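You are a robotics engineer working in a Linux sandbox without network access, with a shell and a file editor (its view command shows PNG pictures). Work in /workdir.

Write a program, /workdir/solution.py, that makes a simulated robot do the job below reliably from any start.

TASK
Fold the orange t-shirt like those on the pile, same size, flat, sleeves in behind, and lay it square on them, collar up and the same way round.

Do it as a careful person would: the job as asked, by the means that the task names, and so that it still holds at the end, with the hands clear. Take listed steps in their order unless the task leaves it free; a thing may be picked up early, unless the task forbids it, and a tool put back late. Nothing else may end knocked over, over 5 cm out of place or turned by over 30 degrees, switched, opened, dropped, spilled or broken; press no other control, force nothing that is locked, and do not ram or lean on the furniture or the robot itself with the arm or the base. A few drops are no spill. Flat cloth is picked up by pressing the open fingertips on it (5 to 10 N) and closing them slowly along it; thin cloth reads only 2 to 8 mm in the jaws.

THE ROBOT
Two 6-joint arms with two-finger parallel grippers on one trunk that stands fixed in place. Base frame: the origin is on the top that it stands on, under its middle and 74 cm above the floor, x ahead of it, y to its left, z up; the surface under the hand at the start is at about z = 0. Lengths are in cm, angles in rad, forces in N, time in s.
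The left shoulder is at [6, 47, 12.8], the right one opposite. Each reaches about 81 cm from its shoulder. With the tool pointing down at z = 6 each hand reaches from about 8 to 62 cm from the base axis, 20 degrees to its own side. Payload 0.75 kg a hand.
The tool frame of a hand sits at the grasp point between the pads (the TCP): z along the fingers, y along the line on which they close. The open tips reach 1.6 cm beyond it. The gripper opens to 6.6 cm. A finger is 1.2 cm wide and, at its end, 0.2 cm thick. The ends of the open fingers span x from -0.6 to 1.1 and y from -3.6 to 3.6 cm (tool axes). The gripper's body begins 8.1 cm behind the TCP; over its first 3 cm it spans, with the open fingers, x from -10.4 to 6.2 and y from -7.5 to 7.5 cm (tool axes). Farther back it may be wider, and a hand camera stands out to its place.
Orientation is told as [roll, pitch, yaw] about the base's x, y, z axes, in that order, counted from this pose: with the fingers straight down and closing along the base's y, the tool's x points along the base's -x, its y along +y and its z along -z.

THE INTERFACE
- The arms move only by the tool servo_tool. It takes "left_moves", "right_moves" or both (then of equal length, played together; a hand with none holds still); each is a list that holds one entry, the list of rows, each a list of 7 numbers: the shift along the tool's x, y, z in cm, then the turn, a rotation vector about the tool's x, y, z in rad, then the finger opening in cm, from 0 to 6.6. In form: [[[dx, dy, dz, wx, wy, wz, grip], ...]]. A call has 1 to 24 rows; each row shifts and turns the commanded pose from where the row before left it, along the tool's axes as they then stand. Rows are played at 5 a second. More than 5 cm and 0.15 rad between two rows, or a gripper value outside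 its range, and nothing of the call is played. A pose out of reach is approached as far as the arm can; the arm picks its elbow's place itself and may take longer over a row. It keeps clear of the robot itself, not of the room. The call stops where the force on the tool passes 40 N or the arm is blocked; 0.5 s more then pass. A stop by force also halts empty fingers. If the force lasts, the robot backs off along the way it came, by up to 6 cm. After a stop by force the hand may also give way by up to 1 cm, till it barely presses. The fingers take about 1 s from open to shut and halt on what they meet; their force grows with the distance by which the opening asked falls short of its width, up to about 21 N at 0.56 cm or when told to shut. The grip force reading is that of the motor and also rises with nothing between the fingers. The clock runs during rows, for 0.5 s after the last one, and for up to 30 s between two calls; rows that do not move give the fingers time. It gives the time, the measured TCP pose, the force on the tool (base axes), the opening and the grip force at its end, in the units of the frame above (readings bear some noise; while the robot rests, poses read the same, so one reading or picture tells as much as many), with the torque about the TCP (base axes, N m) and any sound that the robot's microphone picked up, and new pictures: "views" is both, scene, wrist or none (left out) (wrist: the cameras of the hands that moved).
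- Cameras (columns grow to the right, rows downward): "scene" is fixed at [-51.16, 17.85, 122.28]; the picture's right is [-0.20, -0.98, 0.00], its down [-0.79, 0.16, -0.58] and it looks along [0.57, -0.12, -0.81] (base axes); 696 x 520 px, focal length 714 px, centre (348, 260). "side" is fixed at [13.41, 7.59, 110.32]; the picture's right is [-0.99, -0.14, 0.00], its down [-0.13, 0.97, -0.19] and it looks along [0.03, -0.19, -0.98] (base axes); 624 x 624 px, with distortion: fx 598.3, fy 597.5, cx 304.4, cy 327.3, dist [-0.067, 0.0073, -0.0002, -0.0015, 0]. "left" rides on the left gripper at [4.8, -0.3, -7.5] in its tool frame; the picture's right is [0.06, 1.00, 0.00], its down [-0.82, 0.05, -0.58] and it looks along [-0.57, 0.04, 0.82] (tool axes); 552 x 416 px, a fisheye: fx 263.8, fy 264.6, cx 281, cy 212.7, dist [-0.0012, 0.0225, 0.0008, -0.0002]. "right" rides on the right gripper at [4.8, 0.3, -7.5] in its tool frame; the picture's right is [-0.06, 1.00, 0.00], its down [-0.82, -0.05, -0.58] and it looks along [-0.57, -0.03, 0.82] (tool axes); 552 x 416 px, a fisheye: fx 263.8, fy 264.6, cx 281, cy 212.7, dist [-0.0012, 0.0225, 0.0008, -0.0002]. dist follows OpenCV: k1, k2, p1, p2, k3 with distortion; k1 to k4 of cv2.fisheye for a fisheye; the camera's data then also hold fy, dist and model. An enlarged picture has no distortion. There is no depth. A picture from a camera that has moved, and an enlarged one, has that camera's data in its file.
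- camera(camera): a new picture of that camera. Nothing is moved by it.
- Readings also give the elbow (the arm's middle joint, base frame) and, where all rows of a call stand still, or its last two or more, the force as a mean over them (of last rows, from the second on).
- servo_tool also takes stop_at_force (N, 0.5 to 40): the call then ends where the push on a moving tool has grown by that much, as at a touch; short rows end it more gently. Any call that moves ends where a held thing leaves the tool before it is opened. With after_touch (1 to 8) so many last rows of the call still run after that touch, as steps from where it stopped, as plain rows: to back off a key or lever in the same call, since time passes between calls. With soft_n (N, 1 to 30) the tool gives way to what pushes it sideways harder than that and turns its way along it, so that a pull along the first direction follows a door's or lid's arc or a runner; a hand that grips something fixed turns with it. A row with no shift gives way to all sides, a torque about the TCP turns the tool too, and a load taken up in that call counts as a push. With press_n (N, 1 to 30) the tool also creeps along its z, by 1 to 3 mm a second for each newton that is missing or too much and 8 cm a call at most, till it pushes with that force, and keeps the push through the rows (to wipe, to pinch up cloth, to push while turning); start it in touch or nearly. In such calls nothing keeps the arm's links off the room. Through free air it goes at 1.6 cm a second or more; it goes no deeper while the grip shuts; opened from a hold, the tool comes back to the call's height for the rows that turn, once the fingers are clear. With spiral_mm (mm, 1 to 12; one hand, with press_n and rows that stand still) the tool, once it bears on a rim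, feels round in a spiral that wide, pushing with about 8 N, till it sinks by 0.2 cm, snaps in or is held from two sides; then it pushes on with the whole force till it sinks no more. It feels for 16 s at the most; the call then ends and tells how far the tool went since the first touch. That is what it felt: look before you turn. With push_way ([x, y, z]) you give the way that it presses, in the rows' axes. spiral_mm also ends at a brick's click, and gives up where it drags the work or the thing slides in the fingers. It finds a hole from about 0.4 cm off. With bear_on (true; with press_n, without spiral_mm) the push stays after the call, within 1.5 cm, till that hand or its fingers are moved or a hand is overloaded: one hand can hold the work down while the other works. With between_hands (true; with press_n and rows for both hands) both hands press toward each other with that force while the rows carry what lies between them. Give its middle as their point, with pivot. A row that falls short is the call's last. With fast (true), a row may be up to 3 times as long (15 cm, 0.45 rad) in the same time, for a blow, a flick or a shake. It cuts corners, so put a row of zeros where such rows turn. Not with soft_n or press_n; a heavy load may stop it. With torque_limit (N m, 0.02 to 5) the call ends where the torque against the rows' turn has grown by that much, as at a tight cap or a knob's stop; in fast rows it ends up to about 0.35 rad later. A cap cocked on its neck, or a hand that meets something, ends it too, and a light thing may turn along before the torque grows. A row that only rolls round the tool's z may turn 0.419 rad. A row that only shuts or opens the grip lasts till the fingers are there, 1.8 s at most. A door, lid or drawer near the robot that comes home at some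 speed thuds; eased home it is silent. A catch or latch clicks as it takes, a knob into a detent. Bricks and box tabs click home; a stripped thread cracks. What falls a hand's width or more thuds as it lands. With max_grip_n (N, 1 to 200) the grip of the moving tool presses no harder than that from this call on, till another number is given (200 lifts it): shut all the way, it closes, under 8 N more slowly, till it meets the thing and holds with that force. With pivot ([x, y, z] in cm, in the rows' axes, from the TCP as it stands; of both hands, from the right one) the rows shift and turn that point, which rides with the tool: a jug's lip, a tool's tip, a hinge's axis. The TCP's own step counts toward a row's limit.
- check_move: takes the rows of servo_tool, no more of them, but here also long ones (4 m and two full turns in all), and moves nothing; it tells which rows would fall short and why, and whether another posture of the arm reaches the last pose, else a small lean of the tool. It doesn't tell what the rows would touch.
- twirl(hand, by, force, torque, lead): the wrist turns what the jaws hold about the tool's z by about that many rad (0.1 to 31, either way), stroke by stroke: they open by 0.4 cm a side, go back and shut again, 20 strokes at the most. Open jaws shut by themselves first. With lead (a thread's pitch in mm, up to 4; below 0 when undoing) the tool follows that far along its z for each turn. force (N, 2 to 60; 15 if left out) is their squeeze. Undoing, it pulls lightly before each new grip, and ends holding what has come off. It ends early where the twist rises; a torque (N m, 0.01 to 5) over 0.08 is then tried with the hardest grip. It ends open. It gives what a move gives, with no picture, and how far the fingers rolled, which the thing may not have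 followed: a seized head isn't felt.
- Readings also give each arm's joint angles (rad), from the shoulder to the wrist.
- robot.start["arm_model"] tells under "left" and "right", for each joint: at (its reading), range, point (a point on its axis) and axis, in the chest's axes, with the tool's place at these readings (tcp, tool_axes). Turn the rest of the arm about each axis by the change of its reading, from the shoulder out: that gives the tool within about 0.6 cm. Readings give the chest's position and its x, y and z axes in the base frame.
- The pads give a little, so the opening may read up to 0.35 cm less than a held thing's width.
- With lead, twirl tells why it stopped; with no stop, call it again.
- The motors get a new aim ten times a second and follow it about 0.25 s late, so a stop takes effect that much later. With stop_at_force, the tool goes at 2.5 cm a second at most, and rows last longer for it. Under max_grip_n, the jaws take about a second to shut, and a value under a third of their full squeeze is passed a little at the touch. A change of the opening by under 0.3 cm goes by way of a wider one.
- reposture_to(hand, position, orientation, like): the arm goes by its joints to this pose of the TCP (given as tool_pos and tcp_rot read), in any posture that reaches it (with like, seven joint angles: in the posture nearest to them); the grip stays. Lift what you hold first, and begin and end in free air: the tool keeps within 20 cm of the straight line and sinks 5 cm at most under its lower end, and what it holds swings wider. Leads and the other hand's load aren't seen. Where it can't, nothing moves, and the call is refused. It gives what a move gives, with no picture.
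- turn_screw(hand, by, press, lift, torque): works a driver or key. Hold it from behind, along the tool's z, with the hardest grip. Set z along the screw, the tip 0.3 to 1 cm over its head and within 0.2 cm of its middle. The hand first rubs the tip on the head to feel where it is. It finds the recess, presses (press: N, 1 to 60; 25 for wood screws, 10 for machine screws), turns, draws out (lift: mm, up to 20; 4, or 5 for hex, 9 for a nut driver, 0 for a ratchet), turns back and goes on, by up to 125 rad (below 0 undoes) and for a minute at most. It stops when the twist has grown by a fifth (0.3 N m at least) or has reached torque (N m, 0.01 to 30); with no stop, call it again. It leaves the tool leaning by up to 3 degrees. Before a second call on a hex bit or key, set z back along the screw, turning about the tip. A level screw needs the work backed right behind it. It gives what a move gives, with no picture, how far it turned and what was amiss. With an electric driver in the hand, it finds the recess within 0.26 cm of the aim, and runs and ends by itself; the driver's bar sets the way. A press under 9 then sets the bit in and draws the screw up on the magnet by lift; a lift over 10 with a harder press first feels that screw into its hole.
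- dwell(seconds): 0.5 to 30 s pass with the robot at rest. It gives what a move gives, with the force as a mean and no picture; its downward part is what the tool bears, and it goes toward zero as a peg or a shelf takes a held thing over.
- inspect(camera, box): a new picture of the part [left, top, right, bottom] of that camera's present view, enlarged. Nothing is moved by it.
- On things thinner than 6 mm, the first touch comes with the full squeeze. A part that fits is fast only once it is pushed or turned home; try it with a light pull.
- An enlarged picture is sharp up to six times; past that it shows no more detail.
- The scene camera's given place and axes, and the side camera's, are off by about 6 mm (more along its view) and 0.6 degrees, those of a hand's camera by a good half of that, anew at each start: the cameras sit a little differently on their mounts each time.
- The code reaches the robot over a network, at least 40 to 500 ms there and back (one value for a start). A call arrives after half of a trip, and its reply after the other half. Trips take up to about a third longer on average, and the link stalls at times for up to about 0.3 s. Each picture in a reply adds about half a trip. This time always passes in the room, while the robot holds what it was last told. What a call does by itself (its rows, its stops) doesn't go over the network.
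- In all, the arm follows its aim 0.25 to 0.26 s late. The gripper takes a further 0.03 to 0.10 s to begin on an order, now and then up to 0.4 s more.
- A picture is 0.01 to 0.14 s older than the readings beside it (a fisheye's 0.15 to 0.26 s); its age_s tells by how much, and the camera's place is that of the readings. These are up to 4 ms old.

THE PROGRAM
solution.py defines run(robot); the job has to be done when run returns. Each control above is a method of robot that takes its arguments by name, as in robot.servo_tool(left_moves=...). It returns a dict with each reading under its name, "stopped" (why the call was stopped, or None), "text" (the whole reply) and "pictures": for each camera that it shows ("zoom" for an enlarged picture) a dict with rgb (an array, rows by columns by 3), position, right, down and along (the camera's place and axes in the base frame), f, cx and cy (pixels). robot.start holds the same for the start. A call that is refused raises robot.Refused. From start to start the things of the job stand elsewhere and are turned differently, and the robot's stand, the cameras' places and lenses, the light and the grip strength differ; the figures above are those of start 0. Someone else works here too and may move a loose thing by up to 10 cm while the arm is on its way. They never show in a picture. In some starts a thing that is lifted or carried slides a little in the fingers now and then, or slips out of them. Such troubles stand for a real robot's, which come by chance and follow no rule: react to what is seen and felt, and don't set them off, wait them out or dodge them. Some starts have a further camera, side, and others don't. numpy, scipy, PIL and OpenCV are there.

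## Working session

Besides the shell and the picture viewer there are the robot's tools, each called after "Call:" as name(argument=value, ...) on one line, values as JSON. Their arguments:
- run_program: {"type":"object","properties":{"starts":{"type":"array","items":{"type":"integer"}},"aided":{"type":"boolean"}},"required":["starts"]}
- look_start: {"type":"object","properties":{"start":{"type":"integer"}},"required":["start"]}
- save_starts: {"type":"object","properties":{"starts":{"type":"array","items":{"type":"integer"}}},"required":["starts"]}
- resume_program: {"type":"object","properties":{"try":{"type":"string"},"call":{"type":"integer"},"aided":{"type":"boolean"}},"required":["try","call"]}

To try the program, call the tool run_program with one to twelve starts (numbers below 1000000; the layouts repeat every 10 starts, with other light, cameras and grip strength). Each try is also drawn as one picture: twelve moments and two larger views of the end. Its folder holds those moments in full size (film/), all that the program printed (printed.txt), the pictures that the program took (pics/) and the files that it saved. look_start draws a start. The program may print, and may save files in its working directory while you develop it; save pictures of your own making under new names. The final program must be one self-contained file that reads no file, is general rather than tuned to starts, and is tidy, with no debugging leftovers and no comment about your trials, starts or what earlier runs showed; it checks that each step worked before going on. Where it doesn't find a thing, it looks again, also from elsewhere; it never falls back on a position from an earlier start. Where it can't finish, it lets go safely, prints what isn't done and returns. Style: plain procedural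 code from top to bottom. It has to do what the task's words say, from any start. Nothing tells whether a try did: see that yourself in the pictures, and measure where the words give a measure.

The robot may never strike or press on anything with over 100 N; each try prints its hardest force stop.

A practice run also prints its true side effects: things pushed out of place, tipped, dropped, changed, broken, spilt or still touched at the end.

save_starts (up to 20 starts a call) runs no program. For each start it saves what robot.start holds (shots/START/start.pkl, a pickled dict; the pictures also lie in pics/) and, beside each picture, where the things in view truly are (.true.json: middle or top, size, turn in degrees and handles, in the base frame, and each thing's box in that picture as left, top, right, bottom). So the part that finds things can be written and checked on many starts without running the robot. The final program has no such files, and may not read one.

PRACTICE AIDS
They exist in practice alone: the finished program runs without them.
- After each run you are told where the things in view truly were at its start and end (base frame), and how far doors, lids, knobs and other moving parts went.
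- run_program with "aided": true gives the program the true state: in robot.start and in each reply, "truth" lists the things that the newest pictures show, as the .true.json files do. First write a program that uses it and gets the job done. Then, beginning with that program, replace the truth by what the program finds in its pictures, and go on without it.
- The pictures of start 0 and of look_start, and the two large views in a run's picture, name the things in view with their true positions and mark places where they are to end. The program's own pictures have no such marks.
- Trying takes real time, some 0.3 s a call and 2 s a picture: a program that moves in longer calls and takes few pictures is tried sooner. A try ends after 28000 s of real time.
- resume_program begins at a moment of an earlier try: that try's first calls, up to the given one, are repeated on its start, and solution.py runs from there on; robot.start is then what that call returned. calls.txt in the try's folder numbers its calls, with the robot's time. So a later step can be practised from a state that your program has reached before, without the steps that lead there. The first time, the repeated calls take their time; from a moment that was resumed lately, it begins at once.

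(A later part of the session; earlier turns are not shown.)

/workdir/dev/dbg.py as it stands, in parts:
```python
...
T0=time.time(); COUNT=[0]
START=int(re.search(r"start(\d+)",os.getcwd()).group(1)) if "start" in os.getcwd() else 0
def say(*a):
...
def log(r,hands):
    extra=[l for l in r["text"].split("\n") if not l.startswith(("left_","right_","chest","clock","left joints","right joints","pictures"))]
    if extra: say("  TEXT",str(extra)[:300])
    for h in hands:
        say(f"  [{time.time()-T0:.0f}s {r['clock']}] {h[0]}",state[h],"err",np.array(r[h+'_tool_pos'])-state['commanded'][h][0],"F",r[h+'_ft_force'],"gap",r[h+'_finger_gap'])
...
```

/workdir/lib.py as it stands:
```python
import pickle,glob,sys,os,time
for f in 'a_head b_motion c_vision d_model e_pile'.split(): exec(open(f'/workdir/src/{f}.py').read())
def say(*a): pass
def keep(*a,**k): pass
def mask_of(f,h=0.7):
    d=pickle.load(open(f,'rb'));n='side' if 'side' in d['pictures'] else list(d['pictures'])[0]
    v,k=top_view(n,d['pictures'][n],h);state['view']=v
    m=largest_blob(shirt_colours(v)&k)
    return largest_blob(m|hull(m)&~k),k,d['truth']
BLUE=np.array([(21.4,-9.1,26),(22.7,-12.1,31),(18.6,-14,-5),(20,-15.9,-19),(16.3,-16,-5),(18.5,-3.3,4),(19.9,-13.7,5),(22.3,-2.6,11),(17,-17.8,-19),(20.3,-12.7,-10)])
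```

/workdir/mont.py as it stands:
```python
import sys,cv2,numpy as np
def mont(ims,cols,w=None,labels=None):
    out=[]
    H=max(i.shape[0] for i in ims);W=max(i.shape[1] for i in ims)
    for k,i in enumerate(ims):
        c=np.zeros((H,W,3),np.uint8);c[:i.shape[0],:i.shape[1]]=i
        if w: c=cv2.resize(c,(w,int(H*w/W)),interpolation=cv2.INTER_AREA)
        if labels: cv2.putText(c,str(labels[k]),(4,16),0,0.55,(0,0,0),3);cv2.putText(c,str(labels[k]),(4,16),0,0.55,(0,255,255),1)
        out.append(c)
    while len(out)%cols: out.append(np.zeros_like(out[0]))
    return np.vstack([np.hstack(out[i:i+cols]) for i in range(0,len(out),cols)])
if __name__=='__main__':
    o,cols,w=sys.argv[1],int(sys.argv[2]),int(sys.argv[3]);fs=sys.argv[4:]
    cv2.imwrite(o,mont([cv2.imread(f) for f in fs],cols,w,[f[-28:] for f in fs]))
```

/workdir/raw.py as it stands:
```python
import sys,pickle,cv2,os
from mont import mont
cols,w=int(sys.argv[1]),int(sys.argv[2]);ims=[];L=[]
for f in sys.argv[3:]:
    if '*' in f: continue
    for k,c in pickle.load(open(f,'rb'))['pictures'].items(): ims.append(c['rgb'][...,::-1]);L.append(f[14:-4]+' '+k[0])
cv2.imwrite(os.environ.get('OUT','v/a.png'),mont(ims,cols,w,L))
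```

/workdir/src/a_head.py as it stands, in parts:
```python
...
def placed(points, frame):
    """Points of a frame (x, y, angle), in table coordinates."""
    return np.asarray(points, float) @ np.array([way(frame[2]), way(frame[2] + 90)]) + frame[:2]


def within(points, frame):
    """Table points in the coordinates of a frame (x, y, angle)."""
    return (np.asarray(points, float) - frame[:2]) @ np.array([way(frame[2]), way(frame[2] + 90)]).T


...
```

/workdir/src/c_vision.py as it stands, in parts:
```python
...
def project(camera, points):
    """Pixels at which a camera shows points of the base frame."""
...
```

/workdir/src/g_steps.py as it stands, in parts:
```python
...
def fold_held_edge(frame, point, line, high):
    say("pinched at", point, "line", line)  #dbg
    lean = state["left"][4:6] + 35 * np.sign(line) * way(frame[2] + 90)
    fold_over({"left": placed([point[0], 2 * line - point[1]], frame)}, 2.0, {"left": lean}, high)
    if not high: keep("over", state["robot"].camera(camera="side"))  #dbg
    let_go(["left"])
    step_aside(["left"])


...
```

View /workdir/v/a.png

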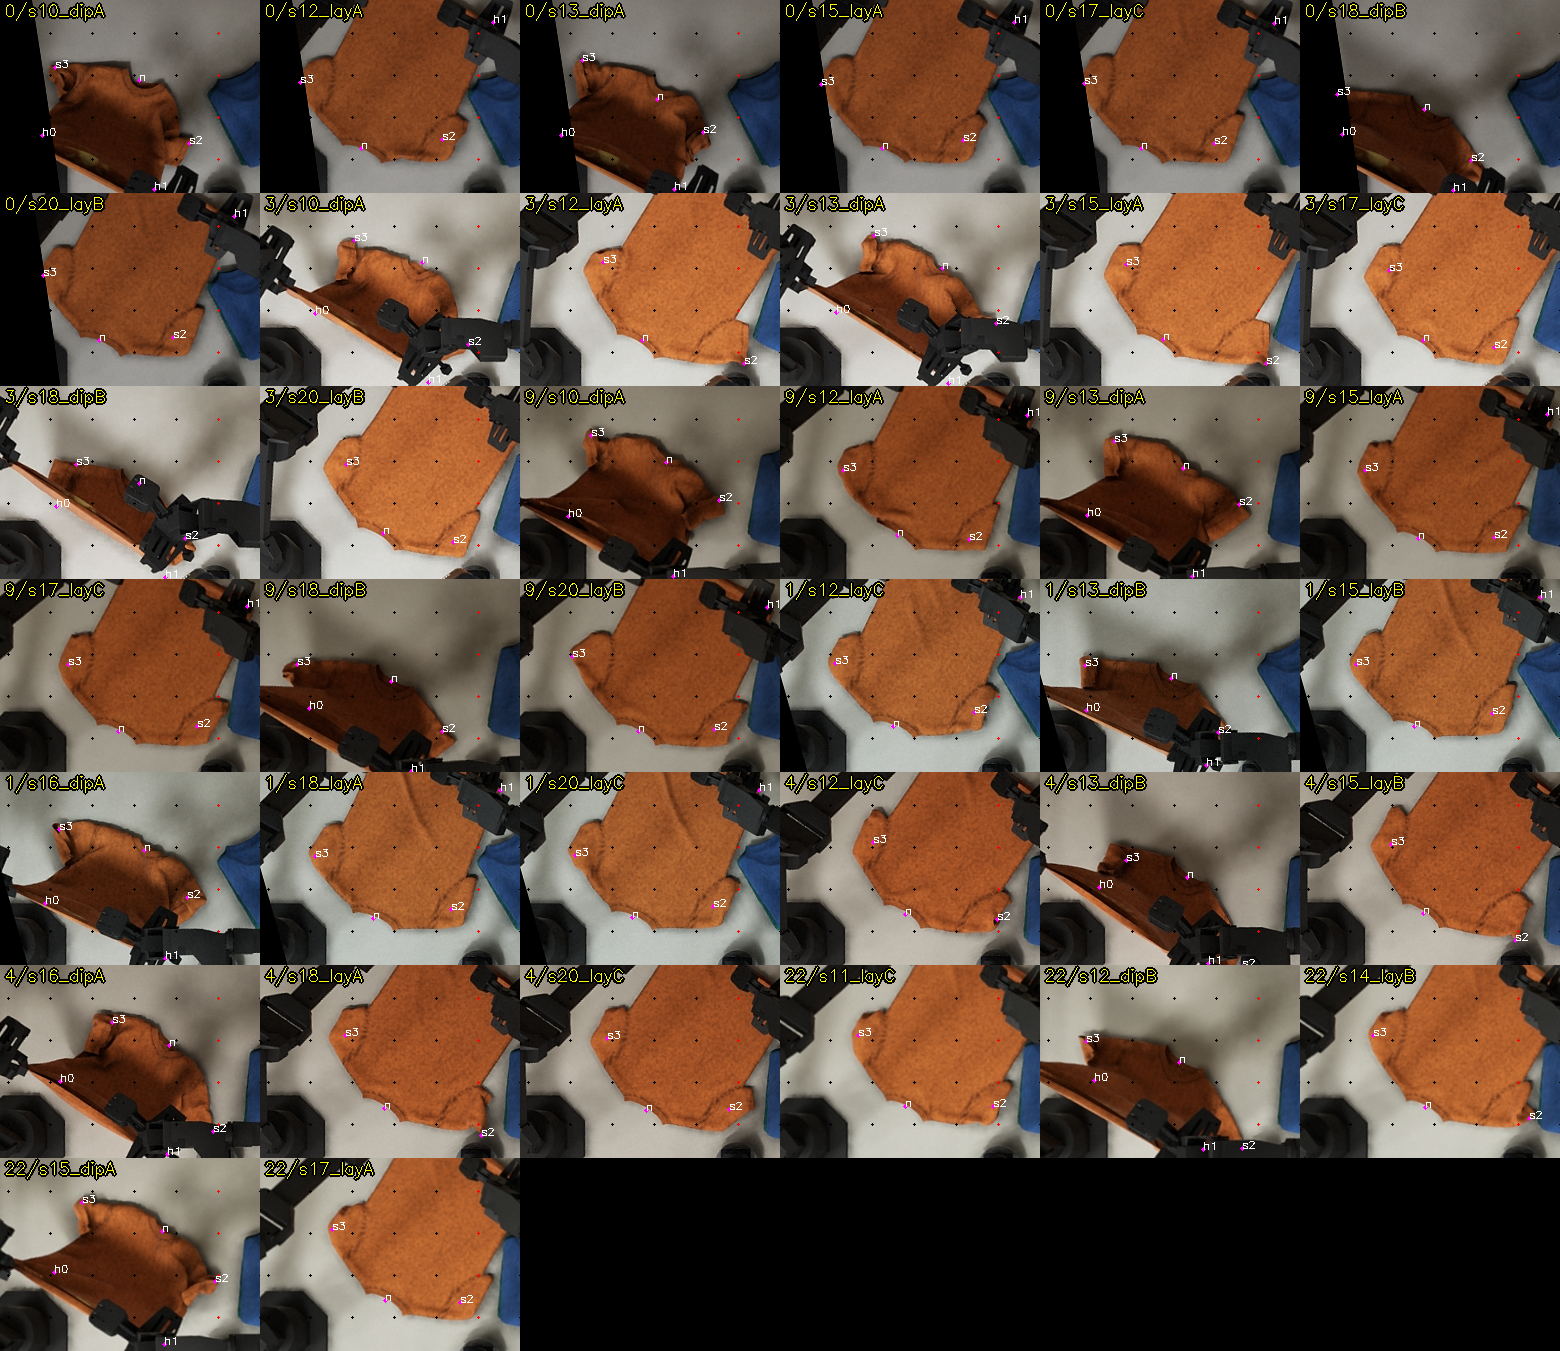

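```bash
cd /workdir && cat > t.py <<'E'
import pickle,cv2,glob
from mont import mont
fs=[f for n in (1,3,4) for f in sorted(glob.glob(f'runs/012_start{n}/*_hang.pkl'))+sorted(glob.glob(f'runs/012_start{n}/*_up?.pkl'))[:2]]
from lib import *
ims=[]
for f in fs:
    d=pickle.load(open(f,'rb'));c=d['pictures']['scene'];t=d['truth']
    u,v=project(c,np.array(t['neck'])+[0,0,18]).astype(int)
    ims.append(cv2.resize(c['rgb'][max(v-110,0):v+110,max(u-130,0):u+130,::-1],None,fx=1.8,fy=1.8,interpolation=cv2.INTER_CUBIC))
    print(f,t['own_corners'],t['neck'])
cv2.imwrite('v/a.png',mont(ims,3,None,[f[14:] for f in fs]))
E
python t.py; OUT=v/b.png BOX="(10,64,-30,45)" python tv.py 4 5 runs/012_start*/*_rect.pkl runs/012_start{2,7}/s1*_diag.pkl; grep -h -E '^#.. lay' runs/012_start*/log.txt | awk '{printf "%s ", $NF}'; for n in 0 1 3 4 5 6 8 9 22 23; do grep -E '^hem' runs/012_start$n/log.txt | tr '\n' ' '; echo; done
```

```text
runs/012_start1/s10_hang.pkl [[38.3, 31.3, 47.2], [25.5, 2.8, 44.3], [24.4, 1.9, 12.6], [41.4, 32.6, 13.1]] [33.2, 18.0, 5.8]
runs/012_start1/s11_upC.pkl [[16.5, 41.3, 45.6], [4.0, 12.8, 42.8], [3.0, 12.3, 11.5], [18.1, 43.0, 11.4]] [10.7, 27.4, 4.5]
runs/012_start1/s14_upB.pkl [[16.4, 41.3, 45.2], [3.5, 13.6, 41.1], [2.5, 13.9, 9.9], [19.2, 44.2, 11.0]] [9.8, 29.8, 3.2]
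runs/012_start3/s09_hang.pkl [[39.2, 25.1, 46.4], [21.8, -0.4, 43.4], [20.0, -1.0, 10.2], [42.6, 25.3, 11.4]] [31.4, 14.5, 4.7]
runs/012_start3/s11_upA.pkl [[18.8, 38.7, 44.9], [2.3, 13.8, 39.9], [-4.1, 17.4, 7.5], [21.6, 40.9, 9.4]] [13.9, 29.9, 2.3]
runs/012_start3/s14_upA.pkl [[18.9, 38.7, 44.8], [2.5, 14.0, 39.8], [-3.8, 17.9, 7.1], [20.3, 42.0, 9.0]] [13.1, 30.7, 2.0]
runs/012_start4/s10_hang.pkl [[40.0, 24.0, 46.7], [21.3, -1.6, 44.9], [19.0, -3.0, 12.1], [42.5, 23.8, 11.5]] [30.9, 11.9, 6.0]
runs/012_start4/s11_upC.pkl [[20.1, 37.8, 45.3], [2.8, 12.5, 43.3], [-1.5, 11.3, 11.1], [22.5, 37.2, 9.9]] [11.6, 25.2, 4.4]
runs/012_start4/s14_upB.pkl [[20.2, 38.3, 45.0], [2.5, 13.2, 42.0], [-1.6, 16.4, 9.4], [22.9, 37.0, 9.9]] [12.4, 25.6, 3.1]
2.8 2.7 2.5 2.5 3.5 3.3 3.4 3.3 3.6 3.6 3.7 3.8 3.8 3.5 3.3 3.2 2.9 2.9 3.0 2.9 3.3 3.3 3.3 3.2 4.2 4.1 4.2 4.1 3.4 3.0 2.7 3.5 4.6 5.0 4.7 4.8 3.7 3.3 3.4 3.4 hem [52.3, 11.9, 10.0] 40.0 hem [45.5, 7.7, 2.0] 11.2 
hem [52.6, 13.9, 16.0] 38.4 hem [44.3, 6.6, 4.0] 6.6 
hem [52.7, 11.8, 10.0] 45.3 hem [44.8, 8.8, 4.0] 5.8 
hem [50.2, 21.5, 36.0] 43.4 hem [44.9, 6.4, 2.0] 2.4 
hem [52.5, 13.8, 14.0] 38.9 hem [45.1, 7.9, 4.0] 11.7 
hem [51.7, 13.6, 16.0] 34.1 hem [45.1, 8.6, 6.0] 11.5 
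hem [52.8, 14.9, 12.0] 38.9 hem [46.0, 9.5, 6.0] 2.9 
hem [52.8, 13.6, 14.0] 38.9 hem [45.0, 7.0, 4.0] 7.0 
hem [52.3, 11.9, 14.0] 39.4 hem [44.5, 6.2, 4.0] 9.0 
hem [48.2, 21.2, 38.0] 40.2 hem [45.0, 7.7, 6.0] 5.1 
```

View /workdir/v/a.png

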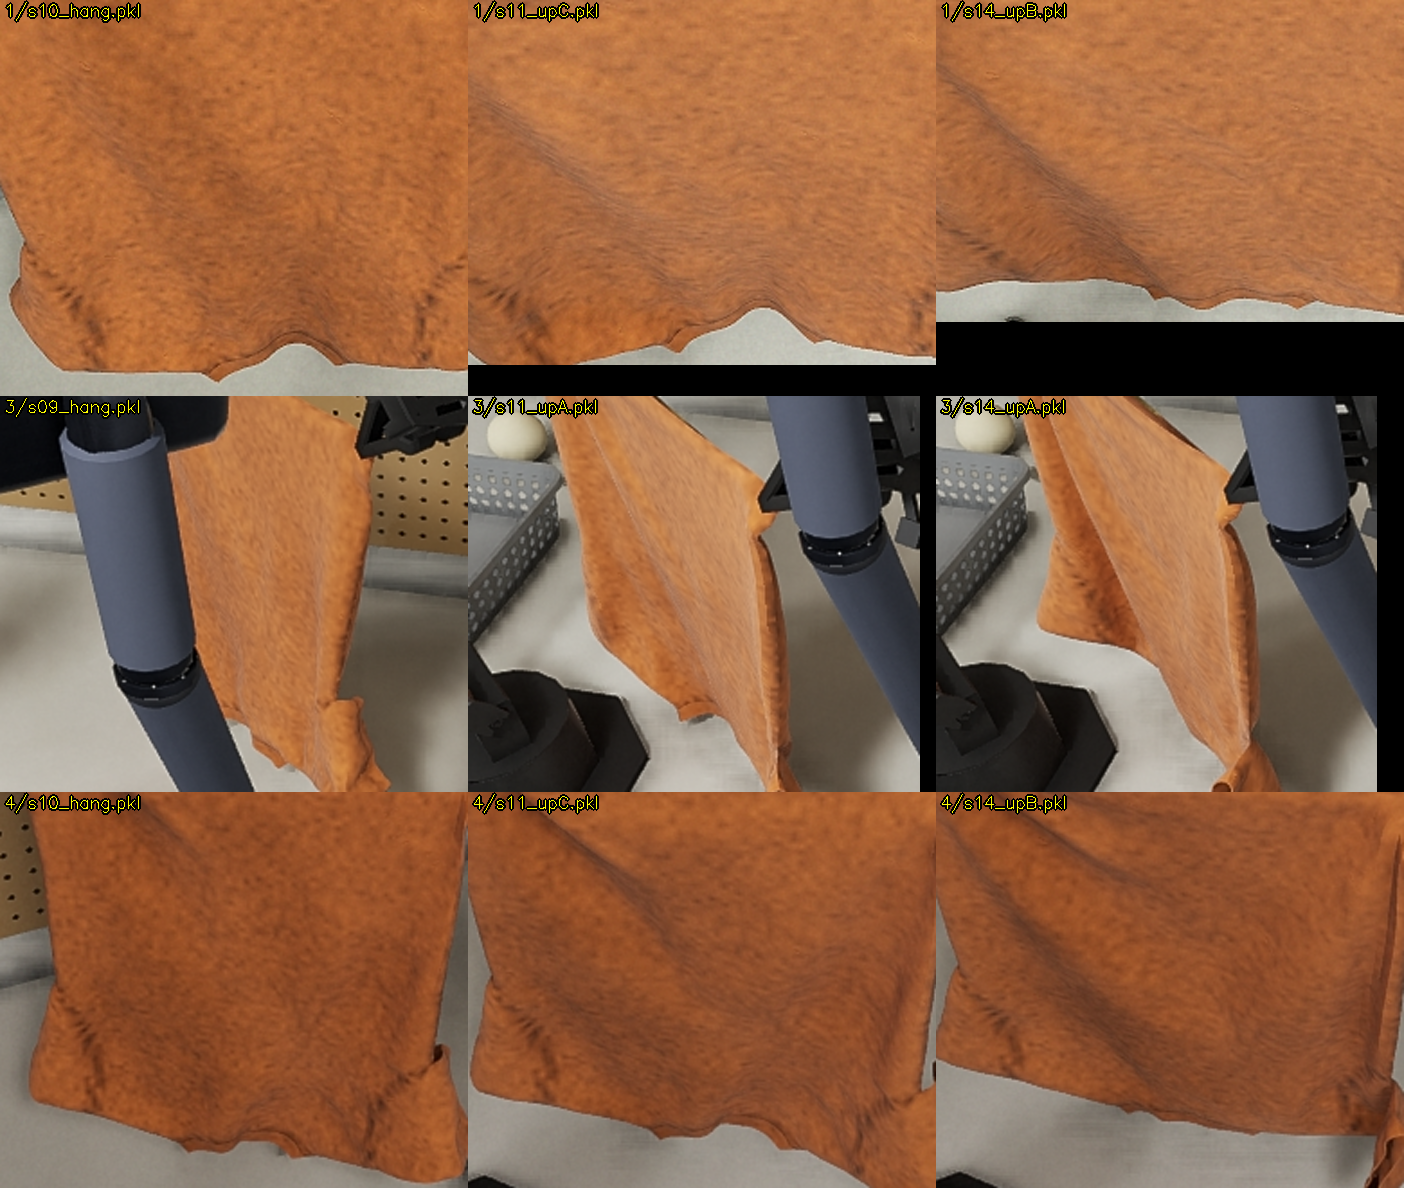

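View /workdir/v/b.png

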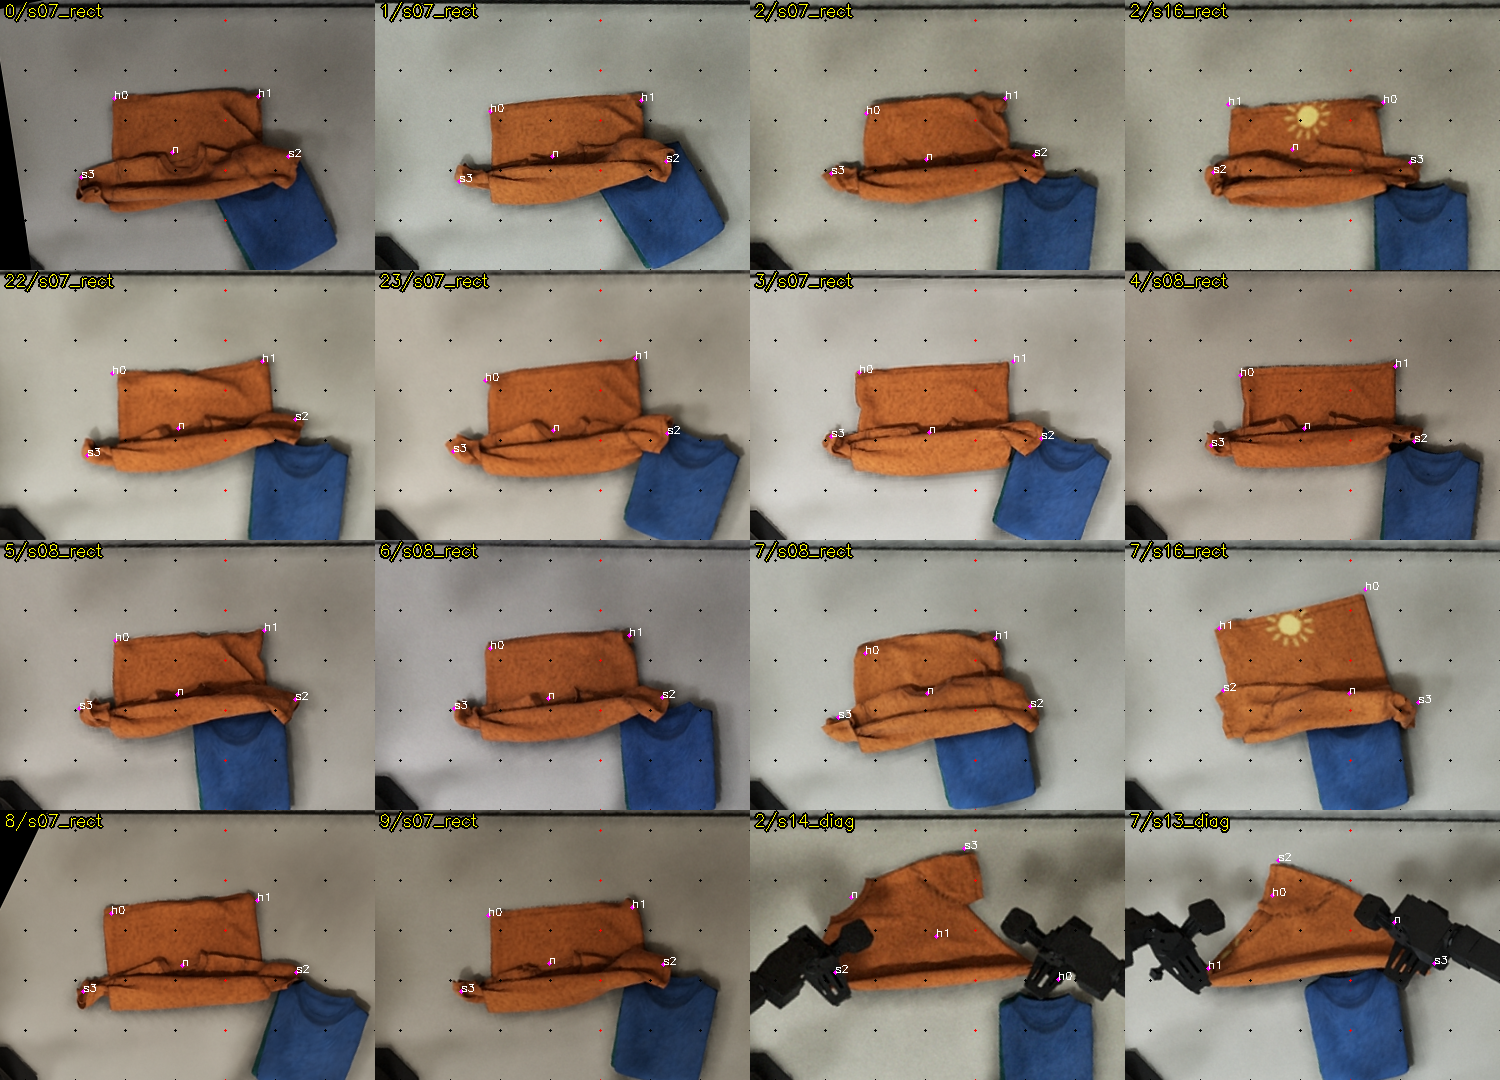

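```bash
cd /workdir && for n in 1 2 3 4 5 7 8 9 11; do echo == $n; grep -E '^(pinched at|profile|flat|shifted)' runs/011_start$n/log.txt | awk '/^profile/{p=$0;next}{print}END{print p}' | tr '\n' ';' | sed 's/pinched at//g' ; echo; done; cat > sv.py <<'E'
"""views in the shirt's frame: sv.py cols res files"""
import sys,os
from lib import *
from mont import mont
def frame_of(f):
    L=open(os.path.dirname(f)+'/log.txt').read();k='#'+os.path.basename(f)[1:3]
    key='pile' if re.search('end|scene',os.path.basename(f)) else '(?:flat|shifted)'
    return np.array(eval(re.findall(r'^'+key+r' (\[.*?\])',L[:L.index(k)+400],re.M)[-1])),key=='pile'
def show(f,res,box):
    d=pickle.load(open(f,'rb'));P=d['pictures'];c=P.get('zoom') or list(P.values())[0];fr,pile=frame_of(f)
    if pile: fr=BLUE[int(re.search(r'start(\d+)',f).group(1))%10]*1.
    xs=box[1]-(np.arange(int((box[1]-box[0])*res))+.5)/res;ys=box[3]-(np.arange(int((box[3]-box[2])*res))+.5)/res
    G=placed(np.stack(np.meshgrid(xs,ys,indexing='ij'),-1),fr)
    uv=project(c,np.dstack([G,np.full(G.shape[:2],1.0+4.5*pile)])).astype(np.float32)
    im=cv2.remap(c['rgb'],uv,None,cv2.INTER_CUBIC)[...,::-1].copy()
    px=lambda p:(int((box[3]-p[1])*res),int((box[1]-p[0])*res))
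    for x in np.arange(-22,23,2):
        for y in(-9.45,9.45):
            if not pile or abs(x)<11.5: cv2.circle(im,px((x,y)),1,(255,255,0),-1)
    if pile:
        for y in np.arange(-8,9,2):
            for x in(-11.45,11.45): cv2.circle(im,px((x,y)),1,(255,255,0),-1)
    t=d.get('truth')
    if t:
        for p,n in zip(t['own_corners']+[t['neck']],['h0','h1','s2','s3','n']):
            p=within(p[:2],fr);cv2.circle(im,px(p),2,(255,0,255),-1);cv2.putText(im,n,px(p),0,.35,(255,255,255),1)
    return im
if __name__=='__main__':
    fs=[f for f in sys.argv[3:] if '*' not in f];box=eval(os.environ.get('BOX','(-25,25,-15,15)'))
    cv2.imwrite(os.environ.get('OUT','v/a.png'),mont([show(f,float(sys.argv[2]),box) for f in fs],int(sys.argv[1]),None,[f[14:-4] for f in fs]))
E
python sv.py 5 10 runs/011_start{1,2,3,4,5,7,8,9}/*_zstrip.pkl runs/010_start{8,9}/*_zstrip.pkl
```

```text
== 1
flat [33.1, 17.0, 153.2] 120.6; [6.4, 16.0] line 9.9; [-16.7, 14.5] line 9.5; [6.7, -16.2] line -9.7; [-14.4, -13.8] line -9.6; [16.2, -7.7] [15.6, 6.9] crease -3.0;profile [8.3, 8.9, 9.0, 9.1, 9.3, 9.4, 9.3, 9.0, 8.6, 8.1, 8.4] [-9.3, -9.7, -10.4, -10.5, -10.4, -10.2, -9.9, -9.5, -9.0, -9.0, -9.2];
== 2
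flat [31.5, 12.0, 149.1] 99.9; [6.0, 17.8] line 9.9; [-15.6, 13.8] line 9.5; [6.5, -19.4] line -9.6; [-18.6, -12.0] line -10.2; [15.1, -8.5] [15.8, 7.2] crease -2.0;profile [8.3, 9.0, 9.5, 9.8, 9.8, 9.9, 9.7, 9.7, 9.7, 9.7, 9.6] [-11.4, -11.3, -11.1, -10.9, -10.6, -10.3, -10.1, -9.6, -9.5, -9.6, -9.8];
== 3
flat [31.6, 10.4, 146.6] 87.1; [6.4, 16.1] line 9.9; [-19.2, 11.5] line 9.5; [6.6, -20.5] line -9.8; [-20.0, -11.3] line -9.8; [17.6, -7.6] [18.3, 6.8] crease -1.1;profile [9.8, 10.1, 10.3, 10.4, 10.6, 10.6, 10.5, 10.2, 10.2, 9.7, 9.5] [-11.0, -10.9, -10.7, -10.5, -10.1, -9.8, -9.3, -9.0, -9.0, -8.9, -8.5];
== 4
flat [32.3, 10.1, 143.6] 116.0; [6.3, 15.8] line 9.9; [-17.9, 13.8] line 9.5; [6.6, -18.5] line -9.7; [15.7, -9.3] [15.0, 8.6] crease -2.5;profile [7.4, 7.6, 7.6, 7.9, 8.3, 8.7, 9.0, 9.0, 8.9, 9.6, 10.3] [-12.2, -12.0, -11.8, -11.4, -11.0, -10.8, -10.5, -10.3, -10.5, -10.9, -10.7];
== 5
flat [32.4, 22.3, 147.6] 151.7;shifted [31.7, 17.1, 159.9] 38.8; [6.4, 15.0] line 9.8; [-18.0, 14.4] line 9.4; [6.4, -19.4] line -9.8; [-17.0, -13.8] line -9.8; [17.9, -6.8] [16.7, 6.5] crease -1.3;profile [7.2, 7.5, 7.9, 8.1, 8.1, 8.2, 8.3, 8.3, 7.9, 7.8, 7.7] [-11.2, -11.6, -12.0, -11.9, -11.5, -11.2, -10.7, -10.3, -9.9, -9.6, -9.1];
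== 7
flat [32.7, 25.4, 146.4] 69.8;shifted [31.5, 17.9, 160.9] 34.7; [6.4, 16.9] line 9.8; [-19.6, 12.3] line 9.4; [6.6, -20.7] line -9.7; [-17.4, -12.5] line -8.6; [-17.1, -12.9] line -8.6; [17.5, -7.3] [17.2, 7.2] crease -2.0;profile [8.9, 9.0, 9.1, 9.2, 9.2, 8.8, 9.0, 9.1, 9.1, 8.9, 8.5] [-9.3, -9.7, -10.1, -10.6, -10.4, -10.1, -9.8, -9.5, -9.4, -9.1, -8.8];
== 8
flat [33.2, 11.1, 142.3] 125.0; [6.1, 16.8] line 9.8; [-15.4, 14.7] line 9.4; [6.6, -18.7] line -8.8;profile [9.0, 9.3, 9.7, 10.1, 10.2, 10.5, 10.8, 10.8, 10.7, 10.4, 10.6] [-10.4, -10.2, -9.6, -9.1, -8.7, -8.3, -8.0, -7.7, -7.5, -7.4, -8.6];
== 9
flat [30.6, 14.5, 150.6] 77.9; [6.6, 17.0] line 9.7; [-15.5, 14.7] line 9.3; [6.8, -18.2] line -9.4; [-16.0, -12.8] line -9.1; [16.5, -7.8] [17.6, 7.5] crease -1.2;profile [9.0, 9.5, 10.1, 10.4, 10.3, 9.9, 9.7, 9.5, 9.3, 9.3, 9.0] [-9.5, -10.0, -10.3, -10.4, -10.4, -10.3, -10.1, -9.8, -9.6, -9.7, -9.6];
== 11
flat [31.9, 16.3, 152.0] 92.6; [6.4, 16.9] line 9.8; [-15.9, 13.4] line 9.4; [6.9, -19.7] line -9.8; [-20.0, -12.4] line -10.4; [16.2, -7.7] [18.2, 7.3] crease -0.6;profile [8.4, 9.4, 9.9, 9.9, 9.9, 9.8, 9.8, 9.6, 9.4, 9.3, 9.2] [-10.7, -10.7, -10.5, -10.6, -10.4, -10.1, -9.7, -9.3, -9.2, -9.2, -9.0];
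```

View /workdir/v/a.png

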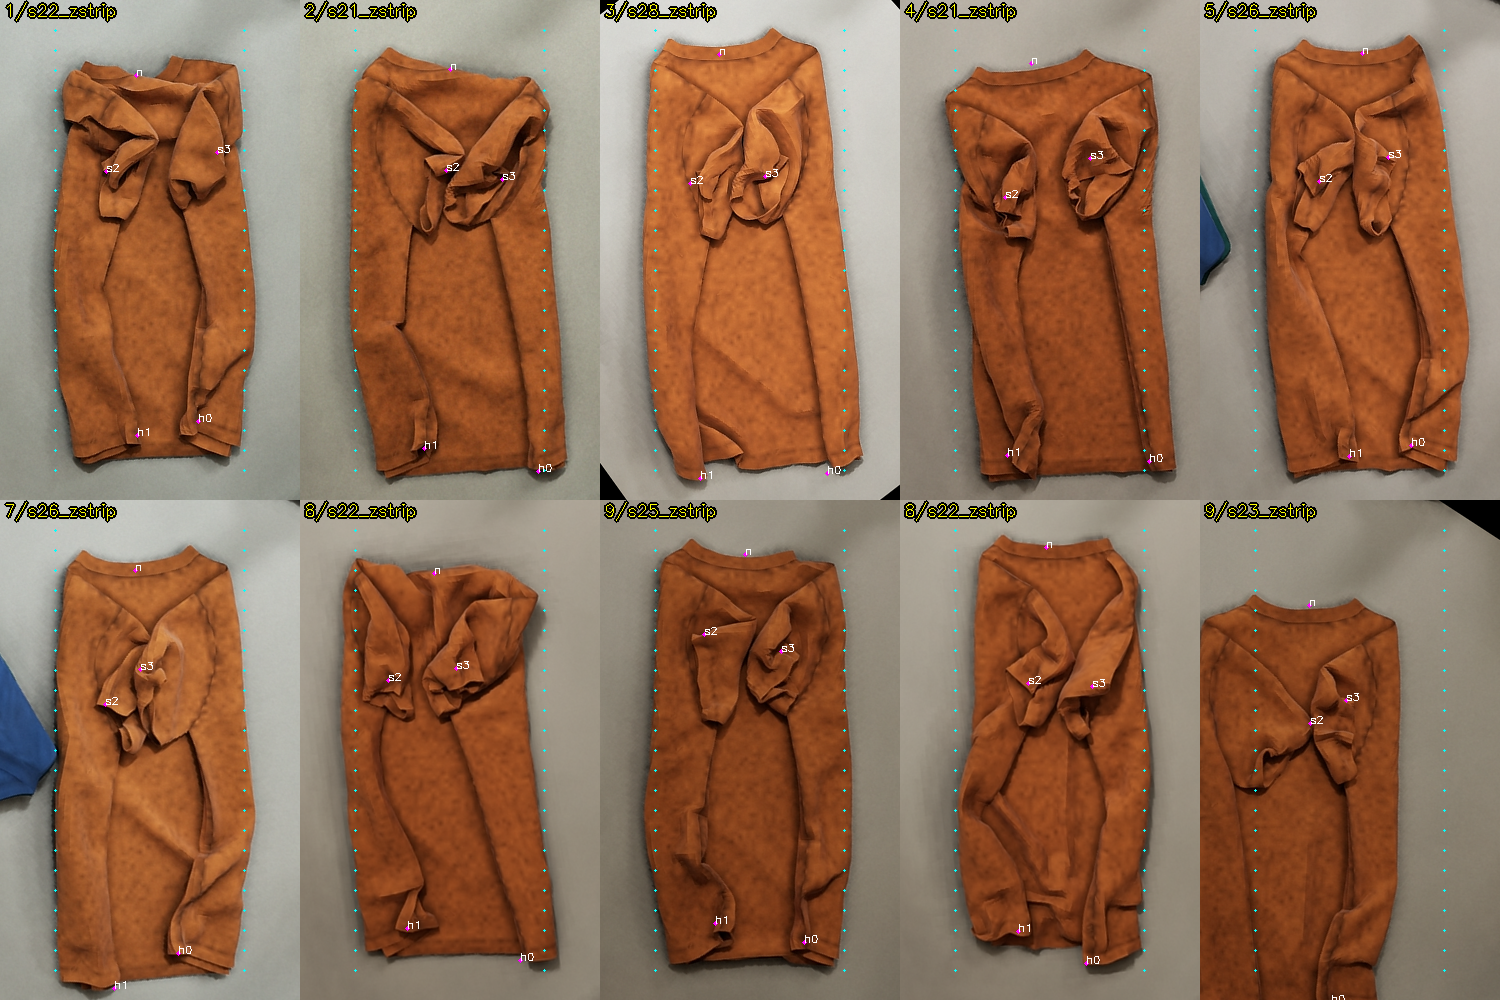

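```bash
cd /workdir && BOX="(-26,4,-15,15)" python sv.py 5 10 runs/011_start{1,3,5,7,9}/*_zhalf.pkl $(for n in 1 3 5 7 9; do ls runs/011_start$n/*_over.pkl | tail -1; done); OUT=v/b.png BOX="(-15,15,-15,15)" python sv.py 5 10 runs/011_start{1,3,5,7,9}/*_zend.pkl; OUT=v/c.png python raw.py 4 375 runs/011_start2/s27_hover.pkl runs/011_start5/s3[0-4]_hover.pkl runs/011_start8/s23_hover.pkl runs/011_start5/*_{hang,zscene}.pkl; python -c "
import cv2,numpy as np
cv2.imwrite('v/a.png',np.vstack([cv2.imread('v/%s.png'%k) for k in 'abc']))"
```

```text
(no output)
```

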